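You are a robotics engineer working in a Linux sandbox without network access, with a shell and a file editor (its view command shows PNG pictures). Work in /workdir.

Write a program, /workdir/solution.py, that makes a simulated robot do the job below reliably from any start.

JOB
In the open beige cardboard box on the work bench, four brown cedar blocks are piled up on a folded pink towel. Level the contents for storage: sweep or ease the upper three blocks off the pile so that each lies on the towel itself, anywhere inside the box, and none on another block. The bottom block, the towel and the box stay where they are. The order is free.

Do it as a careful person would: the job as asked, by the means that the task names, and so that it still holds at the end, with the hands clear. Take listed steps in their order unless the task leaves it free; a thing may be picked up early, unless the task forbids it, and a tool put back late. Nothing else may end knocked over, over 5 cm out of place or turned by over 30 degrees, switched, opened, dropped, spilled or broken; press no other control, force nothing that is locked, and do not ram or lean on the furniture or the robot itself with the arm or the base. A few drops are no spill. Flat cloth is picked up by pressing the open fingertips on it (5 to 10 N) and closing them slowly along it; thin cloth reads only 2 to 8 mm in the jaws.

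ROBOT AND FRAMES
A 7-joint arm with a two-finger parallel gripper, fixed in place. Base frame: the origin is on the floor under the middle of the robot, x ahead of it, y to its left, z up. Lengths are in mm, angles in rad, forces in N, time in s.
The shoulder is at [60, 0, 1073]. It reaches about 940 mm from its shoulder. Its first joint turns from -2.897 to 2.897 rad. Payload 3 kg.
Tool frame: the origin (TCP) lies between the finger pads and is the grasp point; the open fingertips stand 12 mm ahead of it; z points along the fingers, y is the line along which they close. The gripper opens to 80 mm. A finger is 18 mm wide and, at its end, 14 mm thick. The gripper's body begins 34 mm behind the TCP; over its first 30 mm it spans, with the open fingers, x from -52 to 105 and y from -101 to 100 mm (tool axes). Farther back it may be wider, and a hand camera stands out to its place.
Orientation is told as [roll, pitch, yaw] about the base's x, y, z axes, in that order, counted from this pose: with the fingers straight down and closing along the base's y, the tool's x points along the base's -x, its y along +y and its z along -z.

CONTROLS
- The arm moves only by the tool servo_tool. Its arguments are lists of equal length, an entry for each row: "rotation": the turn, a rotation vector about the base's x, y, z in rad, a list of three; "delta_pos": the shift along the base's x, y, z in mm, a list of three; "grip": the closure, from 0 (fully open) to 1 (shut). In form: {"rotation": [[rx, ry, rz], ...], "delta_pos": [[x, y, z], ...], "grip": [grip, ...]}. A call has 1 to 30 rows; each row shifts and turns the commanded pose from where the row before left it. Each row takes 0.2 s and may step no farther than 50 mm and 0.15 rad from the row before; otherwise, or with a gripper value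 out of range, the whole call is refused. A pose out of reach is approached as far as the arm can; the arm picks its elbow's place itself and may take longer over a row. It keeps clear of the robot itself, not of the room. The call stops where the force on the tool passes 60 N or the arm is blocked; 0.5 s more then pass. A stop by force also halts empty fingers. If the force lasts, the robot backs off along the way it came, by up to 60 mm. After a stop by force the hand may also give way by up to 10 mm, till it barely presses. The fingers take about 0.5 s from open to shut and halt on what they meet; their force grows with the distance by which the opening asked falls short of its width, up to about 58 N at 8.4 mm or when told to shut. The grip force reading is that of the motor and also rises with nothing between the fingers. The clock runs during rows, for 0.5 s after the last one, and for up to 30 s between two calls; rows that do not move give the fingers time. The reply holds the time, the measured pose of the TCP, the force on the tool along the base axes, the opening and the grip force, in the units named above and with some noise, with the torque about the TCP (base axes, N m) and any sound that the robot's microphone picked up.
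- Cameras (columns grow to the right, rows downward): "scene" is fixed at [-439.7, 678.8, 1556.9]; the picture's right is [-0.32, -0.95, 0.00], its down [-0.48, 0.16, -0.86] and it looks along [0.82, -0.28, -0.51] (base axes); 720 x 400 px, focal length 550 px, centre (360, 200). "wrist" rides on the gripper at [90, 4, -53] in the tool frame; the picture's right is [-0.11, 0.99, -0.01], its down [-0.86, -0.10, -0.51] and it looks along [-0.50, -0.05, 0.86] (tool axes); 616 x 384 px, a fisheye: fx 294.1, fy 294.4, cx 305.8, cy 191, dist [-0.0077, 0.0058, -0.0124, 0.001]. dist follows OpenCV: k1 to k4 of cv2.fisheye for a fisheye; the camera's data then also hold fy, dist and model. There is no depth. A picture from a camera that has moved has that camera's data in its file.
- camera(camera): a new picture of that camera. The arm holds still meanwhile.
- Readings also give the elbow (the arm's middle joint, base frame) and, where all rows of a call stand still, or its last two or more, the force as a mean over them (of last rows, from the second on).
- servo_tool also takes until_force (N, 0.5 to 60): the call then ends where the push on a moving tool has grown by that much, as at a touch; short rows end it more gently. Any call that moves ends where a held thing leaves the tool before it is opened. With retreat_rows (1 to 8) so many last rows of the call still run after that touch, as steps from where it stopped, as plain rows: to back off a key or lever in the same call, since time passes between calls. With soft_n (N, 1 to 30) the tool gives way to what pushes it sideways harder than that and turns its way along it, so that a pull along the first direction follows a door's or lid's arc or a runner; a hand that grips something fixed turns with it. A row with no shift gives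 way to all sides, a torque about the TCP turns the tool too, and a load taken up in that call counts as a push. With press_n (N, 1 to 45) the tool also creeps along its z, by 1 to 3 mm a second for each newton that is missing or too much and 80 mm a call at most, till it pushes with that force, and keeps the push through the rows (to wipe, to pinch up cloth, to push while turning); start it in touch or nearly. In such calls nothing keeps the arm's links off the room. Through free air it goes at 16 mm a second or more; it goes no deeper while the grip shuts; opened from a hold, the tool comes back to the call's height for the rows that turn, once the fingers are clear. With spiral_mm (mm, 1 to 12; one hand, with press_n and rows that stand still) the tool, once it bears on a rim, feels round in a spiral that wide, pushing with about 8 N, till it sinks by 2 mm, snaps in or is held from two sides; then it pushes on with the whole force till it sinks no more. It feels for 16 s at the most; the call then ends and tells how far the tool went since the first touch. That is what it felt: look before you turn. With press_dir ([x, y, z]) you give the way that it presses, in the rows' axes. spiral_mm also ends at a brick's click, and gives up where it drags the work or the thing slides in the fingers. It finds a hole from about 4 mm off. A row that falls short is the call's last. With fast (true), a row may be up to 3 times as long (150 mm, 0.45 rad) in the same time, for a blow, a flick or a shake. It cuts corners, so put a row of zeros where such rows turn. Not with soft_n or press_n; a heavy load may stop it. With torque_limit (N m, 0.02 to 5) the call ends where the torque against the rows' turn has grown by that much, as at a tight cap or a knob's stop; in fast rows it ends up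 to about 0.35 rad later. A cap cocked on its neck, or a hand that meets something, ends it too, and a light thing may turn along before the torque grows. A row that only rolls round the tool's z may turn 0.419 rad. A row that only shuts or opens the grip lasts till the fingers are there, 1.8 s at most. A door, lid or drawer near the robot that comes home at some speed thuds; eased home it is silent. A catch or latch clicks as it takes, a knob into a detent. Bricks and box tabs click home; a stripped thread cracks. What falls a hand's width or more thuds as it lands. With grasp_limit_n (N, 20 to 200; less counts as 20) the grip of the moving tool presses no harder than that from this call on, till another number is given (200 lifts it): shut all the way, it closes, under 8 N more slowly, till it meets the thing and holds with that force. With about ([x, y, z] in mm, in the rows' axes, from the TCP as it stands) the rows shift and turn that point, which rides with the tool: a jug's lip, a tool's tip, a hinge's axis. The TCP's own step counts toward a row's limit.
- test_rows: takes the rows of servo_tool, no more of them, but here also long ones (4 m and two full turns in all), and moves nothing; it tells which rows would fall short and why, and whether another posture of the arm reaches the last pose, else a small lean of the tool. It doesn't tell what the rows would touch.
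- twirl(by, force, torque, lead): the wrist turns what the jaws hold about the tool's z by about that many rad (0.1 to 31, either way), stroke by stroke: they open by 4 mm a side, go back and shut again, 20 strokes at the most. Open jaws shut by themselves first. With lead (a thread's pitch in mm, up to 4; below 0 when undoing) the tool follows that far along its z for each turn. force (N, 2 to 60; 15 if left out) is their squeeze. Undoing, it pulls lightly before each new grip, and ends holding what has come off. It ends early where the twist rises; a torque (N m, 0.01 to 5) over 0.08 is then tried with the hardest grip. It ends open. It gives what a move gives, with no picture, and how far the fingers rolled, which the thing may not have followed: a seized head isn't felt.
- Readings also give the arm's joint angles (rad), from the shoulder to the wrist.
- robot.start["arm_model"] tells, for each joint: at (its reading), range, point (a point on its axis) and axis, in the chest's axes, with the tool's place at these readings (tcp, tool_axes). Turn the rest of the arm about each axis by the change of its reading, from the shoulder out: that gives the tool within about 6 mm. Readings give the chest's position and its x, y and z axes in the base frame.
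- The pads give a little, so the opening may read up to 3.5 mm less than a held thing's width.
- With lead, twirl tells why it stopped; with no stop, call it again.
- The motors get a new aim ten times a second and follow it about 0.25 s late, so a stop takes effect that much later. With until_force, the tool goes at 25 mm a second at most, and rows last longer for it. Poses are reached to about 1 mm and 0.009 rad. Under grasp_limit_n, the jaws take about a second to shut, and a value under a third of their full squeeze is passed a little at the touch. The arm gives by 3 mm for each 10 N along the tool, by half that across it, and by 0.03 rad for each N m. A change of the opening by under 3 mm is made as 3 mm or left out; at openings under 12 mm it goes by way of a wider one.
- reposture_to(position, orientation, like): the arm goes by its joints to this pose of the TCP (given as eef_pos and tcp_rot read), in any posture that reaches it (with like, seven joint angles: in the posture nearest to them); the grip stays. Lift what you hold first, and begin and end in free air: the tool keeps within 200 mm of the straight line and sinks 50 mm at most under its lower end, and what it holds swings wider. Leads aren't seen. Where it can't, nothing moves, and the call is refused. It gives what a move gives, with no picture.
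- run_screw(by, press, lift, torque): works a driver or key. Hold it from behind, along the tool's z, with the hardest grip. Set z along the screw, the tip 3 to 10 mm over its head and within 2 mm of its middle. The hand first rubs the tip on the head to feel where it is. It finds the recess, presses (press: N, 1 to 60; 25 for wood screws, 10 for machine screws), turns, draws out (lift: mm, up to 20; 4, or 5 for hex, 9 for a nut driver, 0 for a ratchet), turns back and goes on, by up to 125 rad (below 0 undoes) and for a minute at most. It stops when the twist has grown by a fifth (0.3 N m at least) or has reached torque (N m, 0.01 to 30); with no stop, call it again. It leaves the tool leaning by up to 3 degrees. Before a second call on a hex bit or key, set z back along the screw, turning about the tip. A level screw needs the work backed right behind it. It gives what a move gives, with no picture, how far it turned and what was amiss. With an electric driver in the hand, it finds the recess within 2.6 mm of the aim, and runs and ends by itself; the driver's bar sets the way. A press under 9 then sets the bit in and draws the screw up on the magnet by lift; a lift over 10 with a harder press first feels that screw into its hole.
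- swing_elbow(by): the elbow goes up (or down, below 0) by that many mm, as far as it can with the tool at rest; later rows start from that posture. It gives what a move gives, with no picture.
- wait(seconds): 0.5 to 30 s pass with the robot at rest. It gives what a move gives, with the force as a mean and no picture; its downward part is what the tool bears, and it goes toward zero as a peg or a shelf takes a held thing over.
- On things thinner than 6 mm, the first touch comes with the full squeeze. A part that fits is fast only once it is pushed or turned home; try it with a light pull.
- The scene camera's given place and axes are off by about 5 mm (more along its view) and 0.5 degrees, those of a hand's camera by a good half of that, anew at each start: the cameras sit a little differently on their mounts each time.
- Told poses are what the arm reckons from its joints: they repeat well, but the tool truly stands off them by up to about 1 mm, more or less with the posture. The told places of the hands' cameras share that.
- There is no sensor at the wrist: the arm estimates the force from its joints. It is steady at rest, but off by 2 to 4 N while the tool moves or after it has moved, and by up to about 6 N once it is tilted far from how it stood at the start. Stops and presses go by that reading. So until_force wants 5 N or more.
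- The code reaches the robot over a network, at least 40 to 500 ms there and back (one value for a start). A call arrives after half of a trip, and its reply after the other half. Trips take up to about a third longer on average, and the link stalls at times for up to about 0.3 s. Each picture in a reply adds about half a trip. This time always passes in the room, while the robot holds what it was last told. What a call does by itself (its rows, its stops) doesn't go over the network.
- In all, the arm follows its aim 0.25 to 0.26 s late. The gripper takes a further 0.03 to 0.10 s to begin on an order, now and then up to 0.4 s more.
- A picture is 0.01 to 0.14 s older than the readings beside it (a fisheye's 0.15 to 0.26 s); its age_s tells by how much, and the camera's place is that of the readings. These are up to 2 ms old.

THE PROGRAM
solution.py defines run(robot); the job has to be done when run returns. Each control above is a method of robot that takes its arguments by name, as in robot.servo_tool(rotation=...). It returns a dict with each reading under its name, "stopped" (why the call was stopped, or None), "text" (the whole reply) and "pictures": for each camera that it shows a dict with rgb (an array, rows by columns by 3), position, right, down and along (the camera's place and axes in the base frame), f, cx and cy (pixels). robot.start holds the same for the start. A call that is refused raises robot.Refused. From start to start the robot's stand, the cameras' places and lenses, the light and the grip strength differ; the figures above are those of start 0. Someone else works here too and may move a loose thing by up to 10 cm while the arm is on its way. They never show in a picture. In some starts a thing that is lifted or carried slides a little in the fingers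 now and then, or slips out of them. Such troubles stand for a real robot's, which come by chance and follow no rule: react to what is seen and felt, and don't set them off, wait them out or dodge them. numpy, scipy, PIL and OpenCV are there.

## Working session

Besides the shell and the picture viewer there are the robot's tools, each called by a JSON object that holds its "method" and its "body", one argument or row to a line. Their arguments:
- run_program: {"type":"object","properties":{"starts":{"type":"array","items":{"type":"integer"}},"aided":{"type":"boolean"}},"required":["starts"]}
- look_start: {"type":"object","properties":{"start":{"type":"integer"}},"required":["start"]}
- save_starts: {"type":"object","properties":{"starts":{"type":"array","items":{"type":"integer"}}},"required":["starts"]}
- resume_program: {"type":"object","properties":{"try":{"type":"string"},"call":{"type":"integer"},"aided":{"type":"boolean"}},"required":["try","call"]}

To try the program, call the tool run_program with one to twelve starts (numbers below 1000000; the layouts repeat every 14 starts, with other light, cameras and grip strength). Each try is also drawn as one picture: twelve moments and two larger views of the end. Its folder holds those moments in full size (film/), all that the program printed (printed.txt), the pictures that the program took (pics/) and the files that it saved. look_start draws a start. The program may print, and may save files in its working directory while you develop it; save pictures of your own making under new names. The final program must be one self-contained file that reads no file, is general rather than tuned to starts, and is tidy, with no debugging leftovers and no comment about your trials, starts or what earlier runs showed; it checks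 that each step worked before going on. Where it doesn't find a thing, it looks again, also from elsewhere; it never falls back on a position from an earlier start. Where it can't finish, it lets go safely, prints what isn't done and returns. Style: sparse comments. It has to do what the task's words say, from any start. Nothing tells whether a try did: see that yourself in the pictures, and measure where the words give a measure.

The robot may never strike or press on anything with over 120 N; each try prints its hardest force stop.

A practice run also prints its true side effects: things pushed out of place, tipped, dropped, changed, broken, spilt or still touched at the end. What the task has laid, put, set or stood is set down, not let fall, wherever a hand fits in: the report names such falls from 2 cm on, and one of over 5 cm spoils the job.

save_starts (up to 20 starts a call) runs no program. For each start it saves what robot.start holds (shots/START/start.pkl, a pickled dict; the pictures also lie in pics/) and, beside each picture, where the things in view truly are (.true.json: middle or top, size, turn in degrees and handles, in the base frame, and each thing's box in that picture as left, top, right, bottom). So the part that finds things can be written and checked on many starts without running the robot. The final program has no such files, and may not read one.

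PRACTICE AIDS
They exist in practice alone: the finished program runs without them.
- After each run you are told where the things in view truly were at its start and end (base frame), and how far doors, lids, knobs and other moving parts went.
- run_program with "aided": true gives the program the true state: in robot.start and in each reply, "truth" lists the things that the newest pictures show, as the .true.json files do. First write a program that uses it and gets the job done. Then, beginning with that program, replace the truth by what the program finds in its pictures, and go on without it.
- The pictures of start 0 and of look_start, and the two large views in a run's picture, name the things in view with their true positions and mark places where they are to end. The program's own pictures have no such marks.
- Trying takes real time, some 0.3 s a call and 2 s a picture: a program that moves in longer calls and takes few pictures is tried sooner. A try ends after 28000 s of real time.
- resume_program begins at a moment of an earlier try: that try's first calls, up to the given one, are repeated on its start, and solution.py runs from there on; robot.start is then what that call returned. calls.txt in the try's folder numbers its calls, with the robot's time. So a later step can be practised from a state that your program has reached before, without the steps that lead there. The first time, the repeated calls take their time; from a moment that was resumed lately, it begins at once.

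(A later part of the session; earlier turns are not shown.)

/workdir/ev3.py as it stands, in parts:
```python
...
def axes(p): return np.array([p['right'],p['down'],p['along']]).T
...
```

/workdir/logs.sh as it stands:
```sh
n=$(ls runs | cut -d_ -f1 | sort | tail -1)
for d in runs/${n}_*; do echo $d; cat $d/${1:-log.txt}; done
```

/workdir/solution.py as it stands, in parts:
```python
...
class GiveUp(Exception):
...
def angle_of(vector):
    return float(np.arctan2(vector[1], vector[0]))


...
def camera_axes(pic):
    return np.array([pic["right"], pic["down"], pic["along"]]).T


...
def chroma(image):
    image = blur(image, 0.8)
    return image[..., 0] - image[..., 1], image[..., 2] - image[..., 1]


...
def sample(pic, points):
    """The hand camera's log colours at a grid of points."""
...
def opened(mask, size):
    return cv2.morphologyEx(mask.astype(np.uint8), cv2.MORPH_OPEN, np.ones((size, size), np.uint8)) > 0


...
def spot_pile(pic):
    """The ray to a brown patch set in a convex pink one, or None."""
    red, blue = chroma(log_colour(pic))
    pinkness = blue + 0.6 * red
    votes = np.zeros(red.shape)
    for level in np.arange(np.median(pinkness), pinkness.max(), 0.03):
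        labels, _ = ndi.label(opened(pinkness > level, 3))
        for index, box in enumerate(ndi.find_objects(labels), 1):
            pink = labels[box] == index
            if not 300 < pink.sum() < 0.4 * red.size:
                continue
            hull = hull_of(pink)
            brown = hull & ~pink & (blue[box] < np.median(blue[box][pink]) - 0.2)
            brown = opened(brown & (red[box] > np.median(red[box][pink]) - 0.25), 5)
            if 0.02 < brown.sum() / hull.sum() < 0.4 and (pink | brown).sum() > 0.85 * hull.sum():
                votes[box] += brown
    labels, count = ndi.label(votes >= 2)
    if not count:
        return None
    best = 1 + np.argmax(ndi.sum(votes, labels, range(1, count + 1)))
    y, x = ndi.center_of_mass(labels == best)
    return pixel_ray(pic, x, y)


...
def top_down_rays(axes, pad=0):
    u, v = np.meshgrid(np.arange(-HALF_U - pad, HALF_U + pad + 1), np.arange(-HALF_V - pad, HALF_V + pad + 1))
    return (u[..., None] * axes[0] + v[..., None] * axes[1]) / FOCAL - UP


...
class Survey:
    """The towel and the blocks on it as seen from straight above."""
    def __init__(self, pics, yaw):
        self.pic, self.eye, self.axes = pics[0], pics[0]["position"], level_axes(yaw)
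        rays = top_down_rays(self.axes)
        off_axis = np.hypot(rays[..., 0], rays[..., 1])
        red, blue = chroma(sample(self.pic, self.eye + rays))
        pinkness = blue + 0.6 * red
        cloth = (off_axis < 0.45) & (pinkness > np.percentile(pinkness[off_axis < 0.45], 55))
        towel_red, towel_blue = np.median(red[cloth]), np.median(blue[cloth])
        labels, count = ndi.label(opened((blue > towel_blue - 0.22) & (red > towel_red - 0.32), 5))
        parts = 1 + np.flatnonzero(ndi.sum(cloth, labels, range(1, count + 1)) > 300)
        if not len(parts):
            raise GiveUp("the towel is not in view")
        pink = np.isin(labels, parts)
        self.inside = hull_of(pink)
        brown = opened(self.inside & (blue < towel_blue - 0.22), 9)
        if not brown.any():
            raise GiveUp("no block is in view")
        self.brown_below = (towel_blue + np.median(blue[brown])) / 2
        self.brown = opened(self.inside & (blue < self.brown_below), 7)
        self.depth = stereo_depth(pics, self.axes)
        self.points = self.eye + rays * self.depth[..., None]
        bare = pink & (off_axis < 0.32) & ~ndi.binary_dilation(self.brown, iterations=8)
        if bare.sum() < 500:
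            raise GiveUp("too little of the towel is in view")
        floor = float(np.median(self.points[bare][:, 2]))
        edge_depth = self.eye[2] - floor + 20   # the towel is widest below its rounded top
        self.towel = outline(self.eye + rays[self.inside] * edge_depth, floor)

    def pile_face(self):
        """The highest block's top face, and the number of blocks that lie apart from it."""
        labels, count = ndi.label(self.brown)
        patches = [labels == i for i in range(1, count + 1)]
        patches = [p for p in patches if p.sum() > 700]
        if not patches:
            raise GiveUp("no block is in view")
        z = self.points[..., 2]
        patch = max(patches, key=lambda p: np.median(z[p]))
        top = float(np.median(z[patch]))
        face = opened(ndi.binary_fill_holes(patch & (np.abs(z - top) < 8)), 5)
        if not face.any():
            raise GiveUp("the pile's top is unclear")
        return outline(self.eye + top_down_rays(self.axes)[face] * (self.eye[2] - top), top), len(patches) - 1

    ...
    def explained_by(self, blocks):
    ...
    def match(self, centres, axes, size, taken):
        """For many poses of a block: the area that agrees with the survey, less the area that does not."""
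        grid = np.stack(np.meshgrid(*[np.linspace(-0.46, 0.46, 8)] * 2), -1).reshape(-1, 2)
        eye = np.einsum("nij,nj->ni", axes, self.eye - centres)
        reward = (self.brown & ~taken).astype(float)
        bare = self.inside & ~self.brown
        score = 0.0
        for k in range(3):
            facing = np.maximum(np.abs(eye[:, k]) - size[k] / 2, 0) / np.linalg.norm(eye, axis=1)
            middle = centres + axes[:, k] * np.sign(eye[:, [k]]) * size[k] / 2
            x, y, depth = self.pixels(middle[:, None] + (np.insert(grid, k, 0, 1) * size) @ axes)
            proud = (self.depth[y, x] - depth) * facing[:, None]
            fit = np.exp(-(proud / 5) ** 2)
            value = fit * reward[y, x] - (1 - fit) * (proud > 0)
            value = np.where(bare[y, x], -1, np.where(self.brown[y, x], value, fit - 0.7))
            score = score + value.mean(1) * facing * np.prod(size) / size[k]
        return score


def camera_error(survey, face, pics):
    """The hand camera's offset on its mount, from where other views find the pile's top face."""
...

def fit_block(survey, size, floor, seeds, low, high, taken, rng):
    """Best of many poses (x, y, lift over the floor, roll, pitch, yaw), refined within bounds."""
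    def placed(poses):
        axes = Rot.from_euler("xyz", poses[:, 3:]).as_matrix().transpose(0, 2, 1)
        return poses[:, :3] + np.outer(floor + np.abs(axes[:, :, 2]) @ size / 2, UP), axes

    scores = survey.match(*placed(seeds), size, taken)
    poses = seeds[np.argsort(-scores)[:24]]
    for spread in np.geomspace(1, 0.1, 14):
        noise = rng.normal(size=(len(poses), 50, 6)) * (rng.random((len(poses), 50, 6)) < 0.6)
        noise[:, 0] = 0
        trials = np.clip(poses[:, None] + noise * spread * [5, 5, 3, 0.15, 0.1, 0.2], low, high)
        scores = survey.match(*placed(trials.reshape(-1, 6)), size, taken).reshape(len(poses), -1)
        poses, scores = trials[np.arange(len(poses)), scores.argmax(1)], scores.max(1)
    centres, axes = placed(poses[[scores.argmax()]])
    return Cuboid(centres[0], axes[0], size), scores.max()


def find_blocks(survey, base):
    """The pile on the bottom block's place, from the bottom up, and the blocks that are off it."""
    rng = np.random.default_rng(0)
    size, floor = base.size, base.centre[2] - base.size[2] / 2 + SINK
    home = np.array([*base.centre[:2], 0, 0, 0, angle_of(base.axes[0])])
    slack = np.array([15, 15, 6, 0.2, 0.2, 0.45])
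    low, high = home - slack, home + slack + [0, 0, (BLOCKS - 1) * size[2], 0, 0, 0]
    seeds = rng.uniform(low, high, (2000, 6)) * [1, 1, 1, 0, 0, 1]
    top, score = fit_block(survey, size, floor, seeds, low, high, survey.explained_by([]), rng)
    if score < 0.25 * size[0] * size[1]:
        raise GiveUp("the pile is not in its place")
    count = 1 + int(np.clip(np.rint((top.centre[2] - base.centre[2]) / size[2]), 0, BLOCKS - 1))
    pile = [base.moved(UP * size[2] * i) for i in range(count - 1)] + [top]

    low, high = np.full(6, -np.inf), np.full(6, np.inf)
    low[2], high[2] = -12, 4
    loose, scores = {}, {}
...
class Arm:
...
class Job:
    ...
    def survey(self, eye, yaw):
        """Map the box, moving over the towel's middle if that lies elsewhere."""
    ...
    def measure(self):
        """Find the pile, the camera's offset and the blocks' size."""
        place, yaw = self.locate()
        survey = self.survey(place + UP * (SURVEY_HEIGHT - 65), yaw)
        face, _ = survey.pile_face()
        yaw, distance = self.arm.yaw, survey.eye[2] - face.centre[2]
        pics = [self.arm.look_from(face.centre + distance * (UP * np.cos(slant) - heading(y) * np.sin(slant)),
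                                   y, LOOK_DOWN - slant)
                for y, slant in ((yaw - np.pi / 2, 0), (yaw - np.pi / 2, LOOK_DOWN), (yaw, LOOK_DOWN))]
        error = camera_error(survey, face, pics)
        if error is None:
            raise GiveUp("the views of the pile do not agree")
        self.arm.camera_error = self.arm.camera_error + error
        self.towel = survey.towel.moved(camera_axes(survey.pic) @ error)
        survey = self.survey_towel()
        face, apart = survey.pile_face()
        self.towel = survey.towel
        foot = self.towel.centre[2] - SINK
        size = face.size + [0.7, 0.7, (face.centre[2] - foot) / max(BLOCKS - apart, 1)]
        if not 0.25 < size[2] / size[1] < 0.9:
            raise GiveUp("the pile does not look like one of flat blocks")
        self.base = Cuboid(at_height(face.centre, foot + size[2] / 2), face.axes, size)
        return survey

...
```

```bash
        o=f'   {tag} n{len(pile)} tw{np.linalg.norm((v.towel.centre-towel.centre)[:2]):.0f}'
        for b in pile[-1:]+loose:
            x=min(T,key=lambda x:np.linalg.norm(x['centre']-b.centre))
            o+=f" {(b.centre-x['centre']).round().astype(int)} t{np.degrees(np.arccos(abs(b.axes[2,2]))):.0f}/{x['tilt']} y{(np.degrees(angle_of(b.axes[0]))-x['yaw']+90)%180-90:.0f}"
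        P=Planner(towel,pile,loose,[]); st=P.best()
        print(o,len(P.upright),st and (st.kind,round(st.margin)),round(time.time()-t,1))
E
python3 t1.py
```

```text
0 16; 1 342; 2 2; 3 5; 4 413; 5 7; 6 184; 7 20; 8 12; 9 5; 10 9; 11 11; 12 20; 13 416; 14 3; 15 325; 16 480; 17 13; 18 5; 19 7; 0.12770962715148926
4 tri [  1.  -5. -19.] 0.2 face [49.7 34.5  0. ] 0 [51.0, 36.0, 22.0] H 21.0 floor 0.8 towel [239. 185.   0.] 180.0 257.0 [-4.  2.]
   s1 n3 tw0 [-1  1 -1] t1/1 y-0 [ 1  1 -2] t87/89 y-1 1 ('sweep', 15) 0.8
   s2 n2 tw0 [ 0  0 -2] t1/2 y-2 [ 1 -2 -1] t85/88 y-0 [ 1  2 -2] t87/89 y-2 2 ('sweep', 5) 1.4
   s3 n1 tw0 [-4  0  0] t1/0 y1 [ 2  0 -1] t2/2 y0 [ 1 -1 -1] t86/88 y2 [ 1  0 -2] t87/89 y-1 2 ('tip', 11) 1.9
   s4 n1 tw1 [-12   0  -1] t5/0 y3 [ 0 -1 -2] t4/1 y-4 [ 1 -1  0] t3/177 y2 [-2 -2 -3] t14/0 y5 0 None 2.0
9 tri [  0.   4. -39.] 0.7 face [49.4 34.2  0. ] 0 [51.0, 35.0, 18.0] H 18.7 floor -3.7 towel [220. 169.   0.] 160.0 230.0 [-3.  3.]
   s1 n3 tw0 [ 1  1 -2] t6/0 y-1 [ 1  3 -2] t87/90 y-1 1 ('sweep', 14) 0.8
   s2 n2 tw1 [ 1  1 -3] t7/1 y-0 [ 2 -1 -3] t84/89 y2 [ 1  2 -2] t87/91 y-1 2 ('sweep', 8) 1.3
   s3 n1 tw1 [ 0  1 -2] t2/0 y1 [ 0  1 -3] t2/1 y1 [ 2  0 -2] t85/89 y0 [ 1  2 -2] t88/91 y1 2 ('tip', 15) 2.0
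   s4 n1 tw1 [ 0  0 -2] t1/1 y0 [ 0  0 -3] t2/1 y1 [ 2  0 -2] t2/177 y4 [ 1  2 -2] t7/173 y0 0 None 2.0
10 tri [  1.   1. -26.] 0.3 face [43.7 30.7  0. ] 0 [45.0, 31.0, 15.0] H 16.0 floor -3.4 towel [216. 163.   0.] 155.0 223.0 [-5.  3.]
   s1 n3 tw1 [ 0  0 -1] t5/1 y-1 [ 0  2 -2] t86/88 y-1 1 ('sweep', 11) 0.8
   s2 n2 tw1 [ 0  0 -2] t2/1 y1 [ 1  0 -2] t83/88 y-0 [ 1  2 -3] t86/89 y0 2 ('sweep', 8) 1.3
   s3 n1 tw1 [ 0  1 -2] t2/0 y-0 [-1  0 -2] t1/1 y-0 [ 1 -2 -2] t84/89 y1 [ 1  1 -3] t86/89 y0 2 ('tip', 14) 1.9
   s4 n1 tw1 [ 0  1 -2] t2/0 y-1 [ 1  2 -2] t2/179 y-1 [ 0  0 -2] t0/1 y1 [ 2  1 -1] t1/178 y-1 0 None 1.9
11 tri [  4.  -1. -23.] 0.2 face [48.5 33.9  0. ] 0 [49.0, 35.0, 19.0] H 18.9 floor -0.3 towel [235. 180.   0.] 173.0 249.0 [-4.  2.]
   s1 n3 tw0 [ 0  1 -1] t1/1 y1 [ 1  2 -3] t85/89 y-1 1 ('sweep', 14) 0.8
   s2 n2 tw1 [-1  1 -1] t3/1 y1 [ 2  1 -1] t84/89 y0 [ 1  3 -2] t85/90 y-1 2 ('sweep', 8) 1.4
   s3 n1 tw0 [ 0  0 -1] t1/0 y0 [ 0  0 -2] t1/1 y-1 [ 2  0 -2] t85/89 y-0 [ 1  3 -2] t86/90 y-0 2 ('tip', 12) 2.1
   s4 n1 tw1 [0 0 0] t1/1 y-2 [ 0  1 -1] t2/1 y-0 [ 1  0 -1] t5/178 y4 [ 0  3 -1] t8/175 y0 0 None 1.8
2 tri [ -0.   2. -12.] 0.1 face [44.8 31.3  0. ] 0 [46.0, 32.0, 16.0] H 16.8 floor -2.3 towel [225. 172.   0.] 160.0 228.0 [-6.  3.]
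   s1 n2 tw1 [ 0  2 -1] t1/2 y-1 [ 2  2 -1] t87/90 y-1 [ 3  2 -1] t76/89 y-3 2 ('sweep', 8) 1.4
   s2 n2 tw2 [ 0  2 -1] t2/2 y-1 [ 2  1 -1] t86/90 y0 [ 3  2 -2] t79/89 y-1 2 ('sweep', 8) 1.3
   s3 n1 tw2 [ -5 -13  -1] t5/5 y-47 [ 1  1 -2] t50/46 y-0 [ 1  1 -2] t76/78 y2 [-2  3 -1] t3/7 y-1 2 ('tip', 12) 2.1
   s4 n1 tw1 [ -5 -13  -1] t3/5 y-47 [ 1  2 -2] t49/46 y2 [ 2  2 -1] t8/178 y-0 [-3  3  0] t9/7 y2 1 ('slide', 5) 2.0
5 tri [  1.   0. -25.] 0.4 face [44.4 31.3  0. ] 0 [45.0, 32.0, 17.0] H 17.8 floor -2.7 towel [220. 166.   0.] 160.0 229.0 [-3.  3.]
   s1 n3 tw1 [ 0  1 -2] t2/0 y1 [ 1  3 -3] t85/90 y-2 1 ('sweep', 13) 0.8
   s2 n2 tw0 [ 1  1 -2] t2/1 y-2 [ 2 -1 -2] t84/90 y-0 [ 1  2 -3] t84/90 y-2 2 ('sweep', 6) 1.4
   s3 n1 tw1 [-7  0 -1] t1/0 y1 [ 1  1 -1] t6/1 y0 [ 2  0 -1] t84/90 y0 [ 1  2 -2] t85/90 y-3 2 ('tip', 14) 2.0
   s4 n1 tw1 [-8 -2 -1] t6/1 y-4 [ 2  1 -2] t4/1 y-4 [ 1  4 -2] t8/177 y-1 [ 3 -1  0] t7/178 y-1 0 None 1.9
46 tri [ -1.   5. -23.] 0.0 face [49.2 34.5  0. ] 0 [51.0, 36.0, 22.0] H 22.1 floor -3.4 towel [244. 185.   0.] 180.0 257.0 [-3.  4.]
   s1 n3 tw1 [ 0  1 -2] t1/1 y-1 [ 1  2 -2] t86/89 y-2 1 ('sweep', 14) 0.9
   s2 n2 tw1 [-1  2 -2] t3/1 y-0 [ 2  0 -2] t84/88 y2 [ 1  3 -2] t85/89 y-2 2 ('sweep', 9) 1.4
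   s3 n1 tw1 [-11   2   0] t5/0 y2 [ 1  2 -2] t86/89 y-2 [ 2  0 -3] t83/89 y1 [ 0  1 -2] t6/2 y1 2 ('tip', 19) 1.9
   s4 n1 tw1 [-12   1  -1] t3/1 y0 [ 3  2 -1] t3/2 y1 [-1 -1 -4] t14/1 y2 [ 2  2 -1] t5/174 y2 0 None 1.9
7 tri [ -0.  -1. -26.] 0.5 face [55.8 38.9  0. ] 1 [57.0, 40.0, 22.0] H 22.4 floor -3.4 towel [242. 188.   0.] 178.0 254.0 [-5.  2.]
   s1 n3 tw1 [ 0  1 -1] t1/1 y0 [ 1  4 -1] t81/88 y2 1 ('sweep', 11) 0.8
   s2 n2 tw1 [-1  2 -2] t1/2 y0 [ 1 -1 -1] t82/88 y1 [ 2  2 -2] t83/88 y0 2 ('sweep', 7) 1.3
   s3 n1 tw1 [-15   2   1] t3/0 y3 [1 1 0] t3/2 y-1 [ 1 -1  0] t82/89 y2 [ 1  4 -1] t82/88 y2 2 ('tip', 15) 1.9
   s4 n1 tw1 [-15   1  -1] t4/0 y4 [ 2  2 -2] t3/2 y2 [ 0  1 -2] t3/0 y-0 [3 2 0] t5/175 y1 0 None 1.9
```

```bash
cd /workdir; cat > t2.py <<'E'
import pickle,json,numpy as np,time
from solution import *
ims=[]
for s in (1,4,6,13,15,16):
    d=pickle.load(open(f'shots/{s}/start.pkl','rb')); p=d['pictures']['scene']
    r=spot_pile(p)@camera_axes(p); x,y=(r[:2]/r[2]*p['f']+[p['cx'],p['cy']]).astype(int)
    im=p['rgb'].copy(); cv2.circle(im,(x,y),14,(0,255,0),2); ims.append(cv2.resize(im,(441,245),interpolation=cv2.INTER_AREA))
row=[]
for s in (7,2,9):
    d=pickle.load(open(f'runs/009_start{s}/data.pkl','rb')); B=[x for x in d[2][2] if x['name']=='cedar block']
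    p=[x[1] for x in d if x[0]==('s0' if s==7 else 's4')]; v=Survey(p[-1:]+p[:-1],np.radians(B[0]['yaw']+270))
    im=np.clip(np.exp(sample(v.pic,v.eye+top_down_rays(v.axes)))-12,0,255).astype('u1')
    for m,c in ((v.inside,(0,255,0)),(v.brown,(0,255,255))): cv2.drawContours(im,cv2.findContours(m.astype('u1'),cv2.RETR_LIST,1)[0],-1,c,1)
    row.append(im)
cv2.imwrite('pics/m.png',np.vstack([np.hstack(ims[:3]),np.hstack(ims[3:]),np.hstack(row)])[...,::-1])
E
python3 t2.py
```

```text
(no output)
```

View /workdir/pics/m.png

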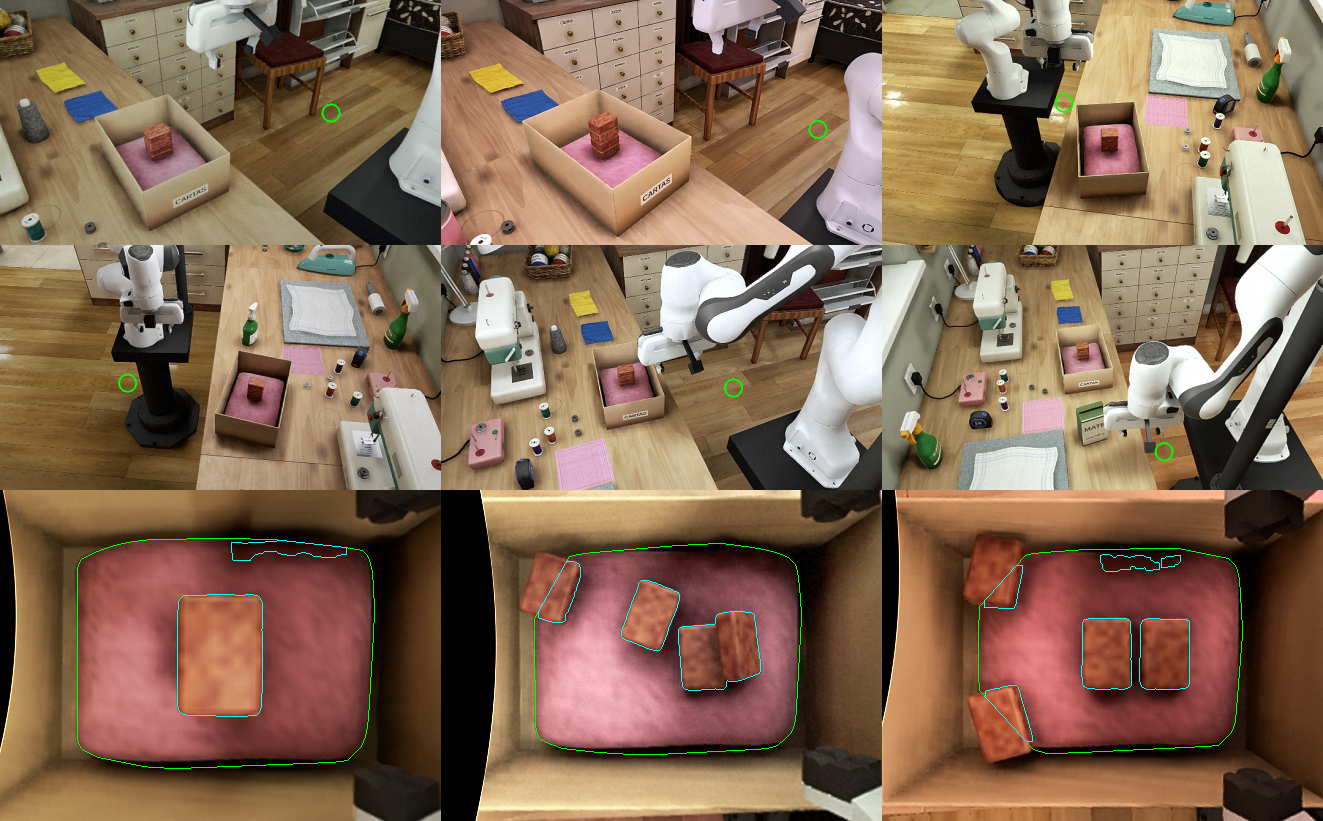

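```bash
cd /workdir; python3 - <<'E'
s=open('solution.py').read()
def rep(a,b):
    global s
    assert s.count(a)==1,(a,s.count(a)); s=s.replace(a,b)
rep("if not 300 < pink.sum() < 0.4 * red.size:","if not 300 < pink.sum() < 0.4 * red.size or np.median(red[box][pink]) < 0.28:")
rep("best = 1 + np.argmax(ndi.sum(votes, labels, range(1, count + 1)))","""patches = range(1, count + 1)
    best = 1 + np.argmax(ndi.maximum(votes, labels, patches) * np.log(ndi.sum(votes, labels, patches)))""")
rep("""        red, blue = chroma(sample(self.pic, self.eye + rays))
""","""        image = sample(self.pic, self.eye + rays)
        red, blue = chroma(image)
""")
rep("""        labels, count = ndi.label(opened((blue > towel_blue - 0.22) & (red > towel_red - 0.32), 5))
""","""        lit = image[..., 0] > np.median(image[..., 0][cloth]) - 0.95
        labels, count = ndi.label(opened(lit & (blue > towel_blue - 0.22) & (red > towel_red - 0.32), 5))
""")
rep("""        self.brown = opened(self.inside & (blue < self.brown_below), 7)
""","""        brown = opened(self.inside & (blue < self.brown_below), 7)
        self.bare = self.inside & ~brown
""")
rep("""        bare = pink & (off_axis < 0.32) & ~ndi.binary_dilation(self.brown, iterations=8)
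        if bare.sum() < 500:""","""        middle = pink & (off_axis < 0.32) & ~ndi.binary_dilation(brown, iterations=8)
        if middle.sum() < 500:""")
rep("""        floor = float(np.median(self.points[bare][:, 2]))
""","""        floor = float(np.percentile(self.points[middle][:, 2], 55))
        self.brown = opened(brown & (self.points[..., 2] > floor - 3), 5)   # deep shadow looks brown, too
""")
rep("""        bare = self.inside & ~self.brown
        score""","""        score""")
rep("np.where(bare[y, x]","np.where(self.bare[y, x]")
rep("""        patches = [p for p in patches if p.sum() > 700]
        if not patches:
            raise GiveUp("no block is in view")
        z = self.points[..., 2]
""","""        z = self.points[..., 2]
        patches = [p for p in patches if opened(p, 15).sum() > 900 and np.median(z[p]) > self.towel.centre[2] + 8]
        if not patches:
            raise GiveUp("no block is in view")
""")
rep("""def fit_block(survey, size, floor, seeds, low, high, taken, rng):""","""def fit_block(survey, size, floor, seeds, low, high, taken, rng, home=None):""")
rep("""    scores = survey.match(*placed(seeds), size, taken)
    poses = seeds[np.argsort(-scores)[:24]]
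""","""    def rate(poses):
        strayed = 0 if home is None else np.linalg.norm(poses[:, :2] - home[:2], axis=1)
        return survey.match(*placed(poses), size, taken) - 20 * strayed

    poses = seeds[np.argsort(-rate(seeds))[:24]]
""")
rep("scores = survey.match(*placed(trials.reshape(-1, 6)), size, taken).reshape(len(poses), -1)","scores = rate(trials.reshape(-1, 6)).reshape(len(poses), -1)")
rep("survey.explained_by([]), rng)","survey.explained_by([]), rng, home)")
rep("slack = np.array([15, 15, 6, 0.2, 0.2, 0.45])","slack = np.array([20, 20, 6, 0.25, 0.2, 0.45])")
rep("SURVEY_HEIGHT - 65","SURVEY_HEIGHT - 48")
rep("[0.7, 0.7, (face","[1, 1, (face")
open('solution.py','w').write(s)
E
python3 t1.py | grep -v 's[123] n'
cat > mkdbg.py <<'E'
# builds the practice version: clean.py plus logging to files
open('solution.py','w').write(open('clean.py').read()+open('dbg.py').read())
E
cp solution.py clean.py
cat > dbg.py <<'E'


import pickle as _pk
_log=open('log.txt','w'); _data=[]
def _fmt(job,b):
    q=job.towel.axes@(b.centre-job.base.centre); sg=np.sign(job.towel.axes[0,0])
    return f"({sg*q[0]:.0f},{sg*q[1]:.0f},{q[2]:.0f} t{np.degrees(np.arccos(min(1,abs(b.axes[2,2])))):.0f})"
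def _truth(job):
    sg=np.sign(job.towel.axes[0,0]); o=''
    for x in job.arm.state.get('truth',[]):
        if x['name']=='cedar block':
            q=job.towel.axes@(x['centre']-job.base.centre); o+=f"({sg*q[0]:.0f},{sg*q[1]:.0f},{q[2]:.0f} t{x['tilt']})"
    return o
_obs=Job.observe
def _o(job):
    first=job.base is None
    r=_obs(job)
    if first: print('base',job.base.centre.round(1),job.base.size.round(1),'err',job.arm.camera_error.round(1),'towel',job.towel.size.round(),file=_log)
    print(f' n{len(r[1])}',''.join(_fmt(job,b) for b in r[1][-1:]+r[2]),'T',_truth(job),file=_log,flush=True)
    return r
Job.observe=_o
_per=Job.perform
def _p(job,s,v):
    print('  ',s.kind,f'{np.degrees(angle_of(s.end-s.start)):.0f}deg m{s.margin:.0f} ->',_fmt(job,s.result),end='',file=_log,flush=True)
    _per(job,s,v)
Job.perform=_p
_si=Survey.__init__
def _s(self,pics,yaw):
    _data.append((pics,yaw)); _pk.dump(_data,open('surveys.pkl','wb')); _si(self,pics,yaw)
Survey.__init__=_s
_mv=Arm.move
def _m(arm,t,*a,**k):
    r=_mv(arm,t,*a,**k)
    if not r: print(' [short',(arm.position-t).round(1),arm.state['stopped'],k,']',file=_log,flush=True)
    return r
Arm.move=_m
E
python3 mkdbg.py; df -h . | tail -1
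```

```text
0 16; 1 15; 2 2; 3 5; 4 14; 5 7; 6 6; 7 494; 8 12; 9 5; 10 9; 11 11; 12 30; 13 2; 14 3; 15 17; 16 8; 17 13; 18 5; 19 7; 0.09368705749511719
4 tri [  1.  -5. -19.] 0.2 face [49.7 34.5  0. ] 0 [51.0, 36.0, 22.0] H 20.9 floor 1.5 towel [237. 179.   0.] 180.0 257.0 [-4.  3.]
   s4 not every block can be made out
9 tri [  0.   4. -39.] 0.7 face [49.4 34.2  0. ] 0 [51.0, 35.0, 18.0] H 18.5 floor -2.8 towel [217. 163.   0.] 160.0 230.0 [-2.  3.]
   s4 n1 tw0 [ 0  0 -2] t3/1 y0 [ 0  0 -3] t1/1 y1 [ 2  0 -2] t4/177 y4 [ 2  3 -2] t5/173 y-0 0 None 2.0
10 tri [  1.   1. -26.] 0.3 face [43.7 30.7  0. ] 0 [45.0, 31.0, 15.0] H 15.8 floor -2.5 towel [213. 158.   0.] 155.0 223.0 [-3.  3.]
   s4 n1 tw0 [ 0  1 -2] t2/0 y0 [ 1  1 -2] t5/179 y-1 [ 0  1 -2] t2/1 y0 [ 2 -2 -1] t4/178 y0 0 None 1.9
11 tri [  4.  -1. -23.] 0.2 face [48.5 33.8  0. ] 0 [49.0, 35.0, 19.0] H 18.7 floor 0.7 towel [231. 175.   0.] 173.0 249.0 [-3.  3.]
   s4 n1 tw1 [0 1 0] t1/1 y-0 [ 0  1 -1] t1/1 y-0 [ 0 -1  0] t9/178 y3 [ 1  3 -1] t8/175 y2 0 None 1.9
2 tri [ -0.   2. -12.] 0.1 face [44.8 31.3  0. ] 0 [46.0, 32.0, 16.0] H 16.6 floor -1.5 towel [218. 163.   0.] 160.0 228.0 [-3.  3.]
   s3 the pile is not in its place
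   s4 the pile is not in its place
5 tri [  1.   0. -25.] 0.4 face [44.3 31.3  0. ] 0 [45.0, 32.0, 17.0] H 17.7 floor -2.2 towel [218. 163.   0.] 160.0 229.0 [-2.  2.]
   s4 n1 tw1 [-2 -1 -1] t8/1 y-1 [ 2  0 -2] t3/1 y3 [ 1  5 -1] t7/177 y-2 [ 2 -1  0] t4/178 y0 0 None 2.0
46 tri [ -1.   5. -23.] 0.0 face [49.2 34.5  0. ] 0 [51.0, 36.0, 22.0] H 21.8 floor -2.1 towel [241. 182.   0.] 180.0 257.0 [-3.  4.]
   s4 not every block can be made out
7 tri [ -0.  -1. -26.] 0.5 face [55.8 38.9  0. ] 0 [57.0, 40.0, 22.0] H 21.9 floor -1.7 towel [238. 180.   0.] 178.0 254.0 [-3.  4.]
   s4 not every block can be made out
/dev/vda        252G  1.8G   80G   3% /
```

{"method": "run_program", "body": {
  "starts": [4,9,2],
  "aided": true
}}

```text
start 4: the program ran to its end; ended at 178 s after 128 calls; force stops 0; side effects: none; picture: runs/010_start4/film.png
truly, at the start (base frame, mm): cedar block middle [453.0, 435.0, 1018.0], turned -87.0 degrees; folded hand towel middle [453.0, 435.0, 916.0]; cedar block middle [453.0, 435.0, 996.0], turned -87.0 degrees; cedar block middle [453.0, 435.0, 975.0], turned -87.0 degrees; cedar block middle [453.0, 435.0, 953.0], turned -87.0 degrees; keepsake box middle [453.0, 435.0, 945.0], turned -87.0 degrees
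truly, at the end (base frame, mm): cedar block middle [412.0, 384.0, 955.0], turned -84.0 degrees; folded hand towel middle [453.0, 435.0, 916.0]; cedar block middle [360.0, 447.0, 955.0], turned -87.0 degrees; cedar block middle [451.0, 492.0, 954.0], turned -87.0 degrees; cedar block middle [452.0, 436.0, 955.0], turned -87.0 degrees; keepsake box middle [453.0, 435.0, 945.0], turned -87.0 degrees; spare bobbin middle [332.0, 640.0, 892.0], turned 12.0 degrees; spare bobbin middle [451.0, 665.0, 892.0], turned -51.0 degrees; thread spool middle [401.0, 716.0, 915.0], turned 33.0 degrees; sewing machine start key middle [629.0, 737.0, 1077.0], slid to -0.0 (shut 0.0, open 2.0); presser foot lever middle [583.0, 774.0, 1086.0], turned to 48.0 degrees (shut 0.0, open 50.0); handkerchief middle [209.0, 643.0, 886.0], its own corners [[123.0, 568.0, 886.0], [284.0, 557.0, 886.0], [295.0, 718.0, 886.0], [134.0, 729.0, 886.0]], 100% lying open; sewing machine needle bar middle [636.0, 758.0, 1057.0], slid to 0.0 (shut 0.0, open 26.0); food tin middle [478.0, 770.0, 933.0], turned 121.0 degrees
truly, parts that move: presser foot lever turns from 0 (shut) to 50 (open) degrees: 48 at the start, 48 to 48 on the way, 48 at the end; sewing machine start key slides from 0 (shut) to 2 (open) mm: -0 at the start, -0 to -0 on the way, -0 at the end; sewing machine needle bar slides from 0 (shut) to 26 (open) mm: 0 at the start, 0 to 0 on the way, 0 at the end; sewing machine presser bar slides from 0 (shut) to 13 (open) mm: 12.9 at the start, 12.9 to 12.9 on the way, 12.9 at the end; sewing machine presser foot slides from 0 (shut) to 5 (open) mm: -0 at the start, -0 to -0 on the way, -0 at the end; bobbin winder start key slides from 0 (shut) to 2 (open) mm: -0 at the start, -0 to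 -0 on the way, -0 at the end
3 block(s) still on the pile, 0 off it but not flat: sweep
1 block(s) still on the pile, 2 off it but not flat: sweep
0 block(s) still on the pile, 2 off it but not flat: slide
0 block(s) still on the pile, 2 off it but not flat: slide
0 block(s) still on the pile, 2 off it but not flat: tip
0 block(s) still on the pile, 1 off it but not flat: tip
Done: all four blocks lie flat on the towel.

start 9: the program ran to its end; ended at 198 s after 112 calls; force stops 0; side effects: none; picture: runs/010_start9/film.png
truly, at the start (base frame, mm): cedar block middle [569.0, 476.0, 842.0], turned -93.0 degrees; folded hand towel middle [569.0, 476.0, 756.0]; cedar block middle [569.0, 476.0, 825.0], turned -93.0 degrees; cedar block middle [569.0, 476.0, 807.0], turned -93.0 degrees; cedar block middle [569.0, 476.0, 789.0], turned -93.0 degrees; keepsake box middle [569.0, 476.0, 781.0], turned -93.0 degrees; succulent middle [243.0, 494.0, 777.0], turned 74.0 degrees; handkerchief middle [353.0, 687.0, 728.0], its own corners [[274.0, 623.0, 728.0], [417.0, 607.0, 728.0], [433.0, 750.0, 728.0], [290.0, 766.0, 728.0]], 100% lying open; spare bobbin middle [517.0, 709.0, 733.0], turned 33.0 degrees
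truly, at the end (base frame, mm): cedar block middle [528.0, 479.0, 790.0], turned -92.0 degrees; folded hand towel middle [569.0, 476.0, 755.0]; cedar block middle [495.0, 540.0, 787.0], turned -97.0 degrees; cedar block middle [567.0, 535.0, 788.0], turned -93.0 degrees; cedar block middle [569.0, 476.0, 790.0], turned -93.0 degrees; keepsake box middle [569.0, 476.0, 781.0], turned -93.0 degrees; spare bobbin middle [517.0, 709.0, 733.0], turned 33.0 degrees; spare bobbin middle [574.0, 710.0, 733.0], turned 4.0 degrees; sewing machine start key middle [731.0, 754.0, 899.0], slid to -0.0 (shut 0.0, open 2.0); succulent middle [243.0, 494.0, 777.0], turned 74.0 degrees; presser foot lever middle [692.0, 788.0, 907.0], turned to 48.0 degrees (shut 0.0, open 50.0); handkerchief middle [353.0, 687.0, 728.0], its own corners [[274.0, 623.0, 728.0], [417.0, 607.0, 728.0], [433.0, 750.0, 728.0], [290.0, 766.0, 728.0]], 100% lying open; sewing machine needle bar middle [738.0, 772.0, 881.0], slid to 0.0 (shut 0.0, open 23.0); thread spool middle [603.0, 769.0, 752.0], turned 16.0 degrees; sewing machine presser bar middle [742.0, 794.0, 840.0], slid to 11.5 (shut 0.0, open 12.0); thread spool middle [516.0, 822.0, 752.0], turned 35.0 degrees
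truly, parts that move: sewing machine start key slides from 0 (shut) to 2 (open) mm: -0 at the start, -0 to -0 on the way, -0 at the end; presser foot lever turns from 0 (shut) to 50 (open) degrees: 48 at the start, 48 to 48 on the way, 48 at the end; sewing machine needle bar slides from 0 (shut) to 23 (open) mm: 0 at the start, 0 to 0 on the way, 0 at the end; sewing machine presser bar slides from 0 (shut) to 12 (open) mm: 11.5 at the start, 11.5 to 11.5 on the way, 11.5 at the end; sewing machine presser foot slides from 0 (shut) to 5 (open) mm: -0 at the start, -0 to -0 on the way, -0 at the end
3 block(s) still on the pile, 0 off it but not flat: sweep
1 block(s) still on the pile, 2 off it but not flat: sweep
0 block(s) still on the pile, 2 off it but not flat: slide
0 block(s) still on the pile, 2 off it but not flat: tip
0 block(s) still on the pile, 1 off it but not flat: tip
Done: all four blocks lie flat on the towel.

start 2: the program ran to its end; ended at 152 s after 113 calls; force stops 0; side effects: none; picture: runs/010_start2/film.png
truly, at the start (base frame, mm): cedar block middle [382.0, 571.0, 848.0], turned -83.0 degrees; folded hand towel middle [382.0, 571.0, 767.0]; cedar block middle [382.0, 571.0, 832.0], turned -83.0 degrees; cedar block middle [382.0, 571.0, 816.0], turned -83.0 degrees; cedar block middle [382.0, 571.0, 799.0], turned -83.0 degrees; keepsake box middle [382.0, 571.0, 792.0], turned -83.0 degrees; food packet middle [44.0, 553.0, 811.0], turned 107.0 degrees; spare bobbin middle [257.0, 721.0, 745.0], turned 9.0 degrees; handkerchief middle [151.0, 723.0, 740.0], its own corners [[86.0, 646.0, 740.0], [229.0, 659.0, 740.0], [216.0, 801.0, 740.0], [73.0, 788.0, 740.0]], 100% lying open; spare bobbin middle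 [281.0, 772.0, 745.0], turned 1.0 degrees
truly, at the end (base frame, mm): cedar block middle [309.0, 561.0, 801.0], turned -82.0 degrees; folded hand towel middle [382.0, 571.0, 767.0]; cedar block middle [462.0, 580.0, 801.0], turned -83.0 degrees; cedar block middle [381.0, 627.0, 800.0], turned -76.0 degrees; cedar block middle [382.0, 571.0, 801.0], turned -84.0 degrees; keepsake box middle [382.0, 571.0, 792.0], turned -83.0 degrees; spare bobbin middle [257.0, 721.0, 745.0], turned 9.0 degrees; spare bobbin middle [281.0, 772.0, 745.0], turned 1.0 degrees; food packet middle [44.0, 553.0, 811.0], turned 107.0 degrees; handkerchief middle [151.0, 723.0, 740.0], its own corners [[86.0, 646.0, 740.0], [229.0, 659.0, 740.0], [216.0, 801.0, 740.0], [73.0, 788.0, 740.0]], 100% lying open; presser foot lever middle [461.0, 890.0, 917.0], turned to 48.0 degrees (shut 0.0, open 50.0); sewing machine start key middle [506.0, 865.0, 909.0], slid to -0.0 (shut 0.0, open 2.0); sewing machine needle bar middle [509.0, 884.0, 892.0], slid to 0.0 (shut 0.0, open 23.0); thread spool middle [328.0, 878.0, 764.0], turned 47.0 degrees; thread spool middle [273.0, 879.0, 764.0], turned 22.0 degrees; thread spool middle [189.0, 859.0, 764.0], turned -1.0 degrees
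truly, parts that move: presser foot lever turns from 0 (shut) to 50 (open) degrees: 48 at the start, 48 to 48 on the way, 48 at the end; sewing machine start key slides from 0 (shut) to 2 (open) mm: -0 at the start, -0 to -0 on the way, -0 at the end; sewing machine needle bar slides from 0 (shut) to 23 (open) mm: 0 at the start, 0 to 0 on the way, 0 at the end; sewing machine presser bar slides from 0 (shut) to 12 (open) mm: 11.5 at the start, 11.5 to 11.5 on the way, 11.5 at the end; sewing machine presser foot slides from 0 (shut) to 5 (open) mm: -0 at the start, -0 to -0 on the way, -0 at the end
3 block(s) still on the pile, 0 off it but not flat: sweep
2 block(s) still on the pile, 1 off it but not flat: sweep
1 block(s) still on the pile, 2 off it but not flat: sweep
0 block(s) still on the pile, 2 off it but not flat: tip
0 block(s) still on the pile, 1 off it but not flat: tip
Done: all four blocks lie flat on the towel.
```

```bash
cd /workdir; bash logs.sh
```

```text
runs/010_start2
base [381.3 570.5 798.2] [45.5 32.4 16.1] err [ 1.9 -1.7 -0.3] towel [216. 161.   0.]
 n4 (-0,1,48 t2) T (1,0,50 t0)(1,0,34 t0)(1,0,18 t0)(1,0,1 t0)
   sweep -171deg m12 -> (-49,-1,0 t0) n3 (-1,-0,30 t9)(-47,-2,6 t77) T (-45,-2,10 t88)(-1,-0,34 t1)(-0,-0,18 t1)(1,0,2 t1)
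   sweep 7deg m8 -> (48,0,0 t0) n2 (3,1,15 t6)(54,2,7 t82)(-47,0,8 t79) T (-45,-2,11 t89)(52,1,11 t89)(4,0,18 t0)(1,0,2 t0)
   sweep 94deg m8 -> (5,54,0 t0) n1 (0,0,0 t1)(6,56,1 t7)(53,1,8 t83)(-47,-1,7 t82) T (-45,-2,11 t89)(52,1,11 t90)(6,56,2 t2)(1,0,2 t0)
   tip 7deg m15 -> (83,1,0 t0) n1 (0,1,-0 t2)(6,59,-1 t4)(83,0,1 t4)(-47,-0,7 t82) T (-45,-2,11 t89)(81,1,3 t179)(6,56,2 t2)(1,-1,3 t1)
   tip -173deg m14 -> (-77,-1,-0 t0) n1 (0,1,1 t2)(-74,-1,0 t0)(4,58,1 t3)(83,1,2 t4) T (-73,-2,3 t180)(81,1,3 t179)(6,56,2 t2)(1,0,3 t1)
runs/010_start4
base [452.8 434.8 956.2] [50.5 35.4 20.8] err [-3.9  1.   2.5] towel [236. 179.   0.]
 n4 (-0,1,61 t1) T (0,0,62 t0)(0,0,40 t0)(0,0,19 t0)(0,0,-3 t0)
   sweep -177deg m15 -> (-50,0,0 t0) n2 (-1,0,18 t1)(-65,-5,10 t9)(-74,-2,8 t37) T (-79,-1,6 t88)(-56,-2,6 t90)(0,0,20 t1)(-1,0,-2 t1)
   sweep 91deg m7 -> (1,58,0 t0) n1 (-1,0,-2 t2)(-59,-2,5 t89)(0,56,-3 t4)(-75,-2,5 t74) T (-79,-1,6 t88)(-56,-1,6 t90)(1,57,-2 t2)(0,1,-2 t1)
   slide -84deg m0 -> (-73,-56,5 t74) n1 (-0,0,-3 t3)(-78,-54,5 t85)(1,56,-3 t3)(-58,-3,4 t86) T (-76,-52,5 t88)(-56,-2,6 t90)(1,57,-2 t2)(-1,1,-1 t1)
   slide 94deg m9 -> (-59,17,4 t86) n1 (-1,1,-3 t3)(1,56,-3 t5)(-57,16,4 t85)(-78,-54,5 t85) T (-76,-51,5 t89)(-56,17,6 t89)(1,57,-2 t2)(-1,1,-1 t1)
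   tip 7deg m12 -> (-47,-51,-3 t0) n1 (-2,1,-3 t3)(-44,-51,-2 t1)(1,56,-3 t2)(-57,14,4 t85) T (-43,-49,-1 t0)(-56,17,6 t89)(1,57,-2 t2)(-1,1,-2 t2)
   tip -176deg m7 -> (-90,14,-3 t0) n1 (-0,0,-2 t4)(-44,-52,-1 t1)(-95,16,-1 t3)(0,56,-3 t3) T (-43,-49,-1 t1)(-92,16,-1 t179)(1,57,-2 t2)(-1,1,-1 t1)
runs/010_start9
 [short [-4.8 -3.4 -1.1] None {'rest': 2} ]
base [568.7 475.6 786.4] [50.5 35.6 18.4] err [ 1.7 -1.7 -5.6] towel [218. 163.   0.]
 n4 (-0,1,54 t1) T (0,0,56 t0)(0,0,39 t0)(0,0,21 t0)(0,0,3 t0)
   sweep 177deg m13 -> (-50,1,0 t0) n2 (0,1,20 t1)(-45,3,9 t84)(-75,0,10 t73) T (-72,2,13 t88)(-44,3,12 t90)(0,0,21 t1)(0,0,3 t1)
   sweep 88deg m8 -> (-0,58,0 t0) n1 (0,1,1 t2)(-3,62,0 t6)(-45,3,9 t87)(-75,0,9 t72) T (-71,2,12 t88)(-44,3,12 t90)(-3,59,3 t4)(0,0,4 t1)
   slide 87deg m0 -> (-44,63,9 t87) n1 (1,2,1 t2)(-5,61,-1 t4)(-73,1,9 t82)(-44,61,6 t84) T (-72,2,13 t88)(-43,62,9 t83)(-4,60,1 t6)(0,1,4 t1)
   tip 179deg m9 -> (-77,61,1 t0) n1 (1,2,1 t8)(-4,61,-1 t8)(-72,1,10 t84)(-77,63,-1 t5) T (-72,2,13 t89)(-76,61,1 t174)(-4,59,2 t6)(0,0,4 t1)
   tip -2deg m7 -> (-43,2,1 t0) n1 (-0,2,1 t1)(-41,2,0 t2)(-5,63,-2 t8)(-79,62,-2 t6) T (-41,2,4 t1)(-76,61,1 t172)(-4,59,2 t5)(0,0,4 t2)
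```

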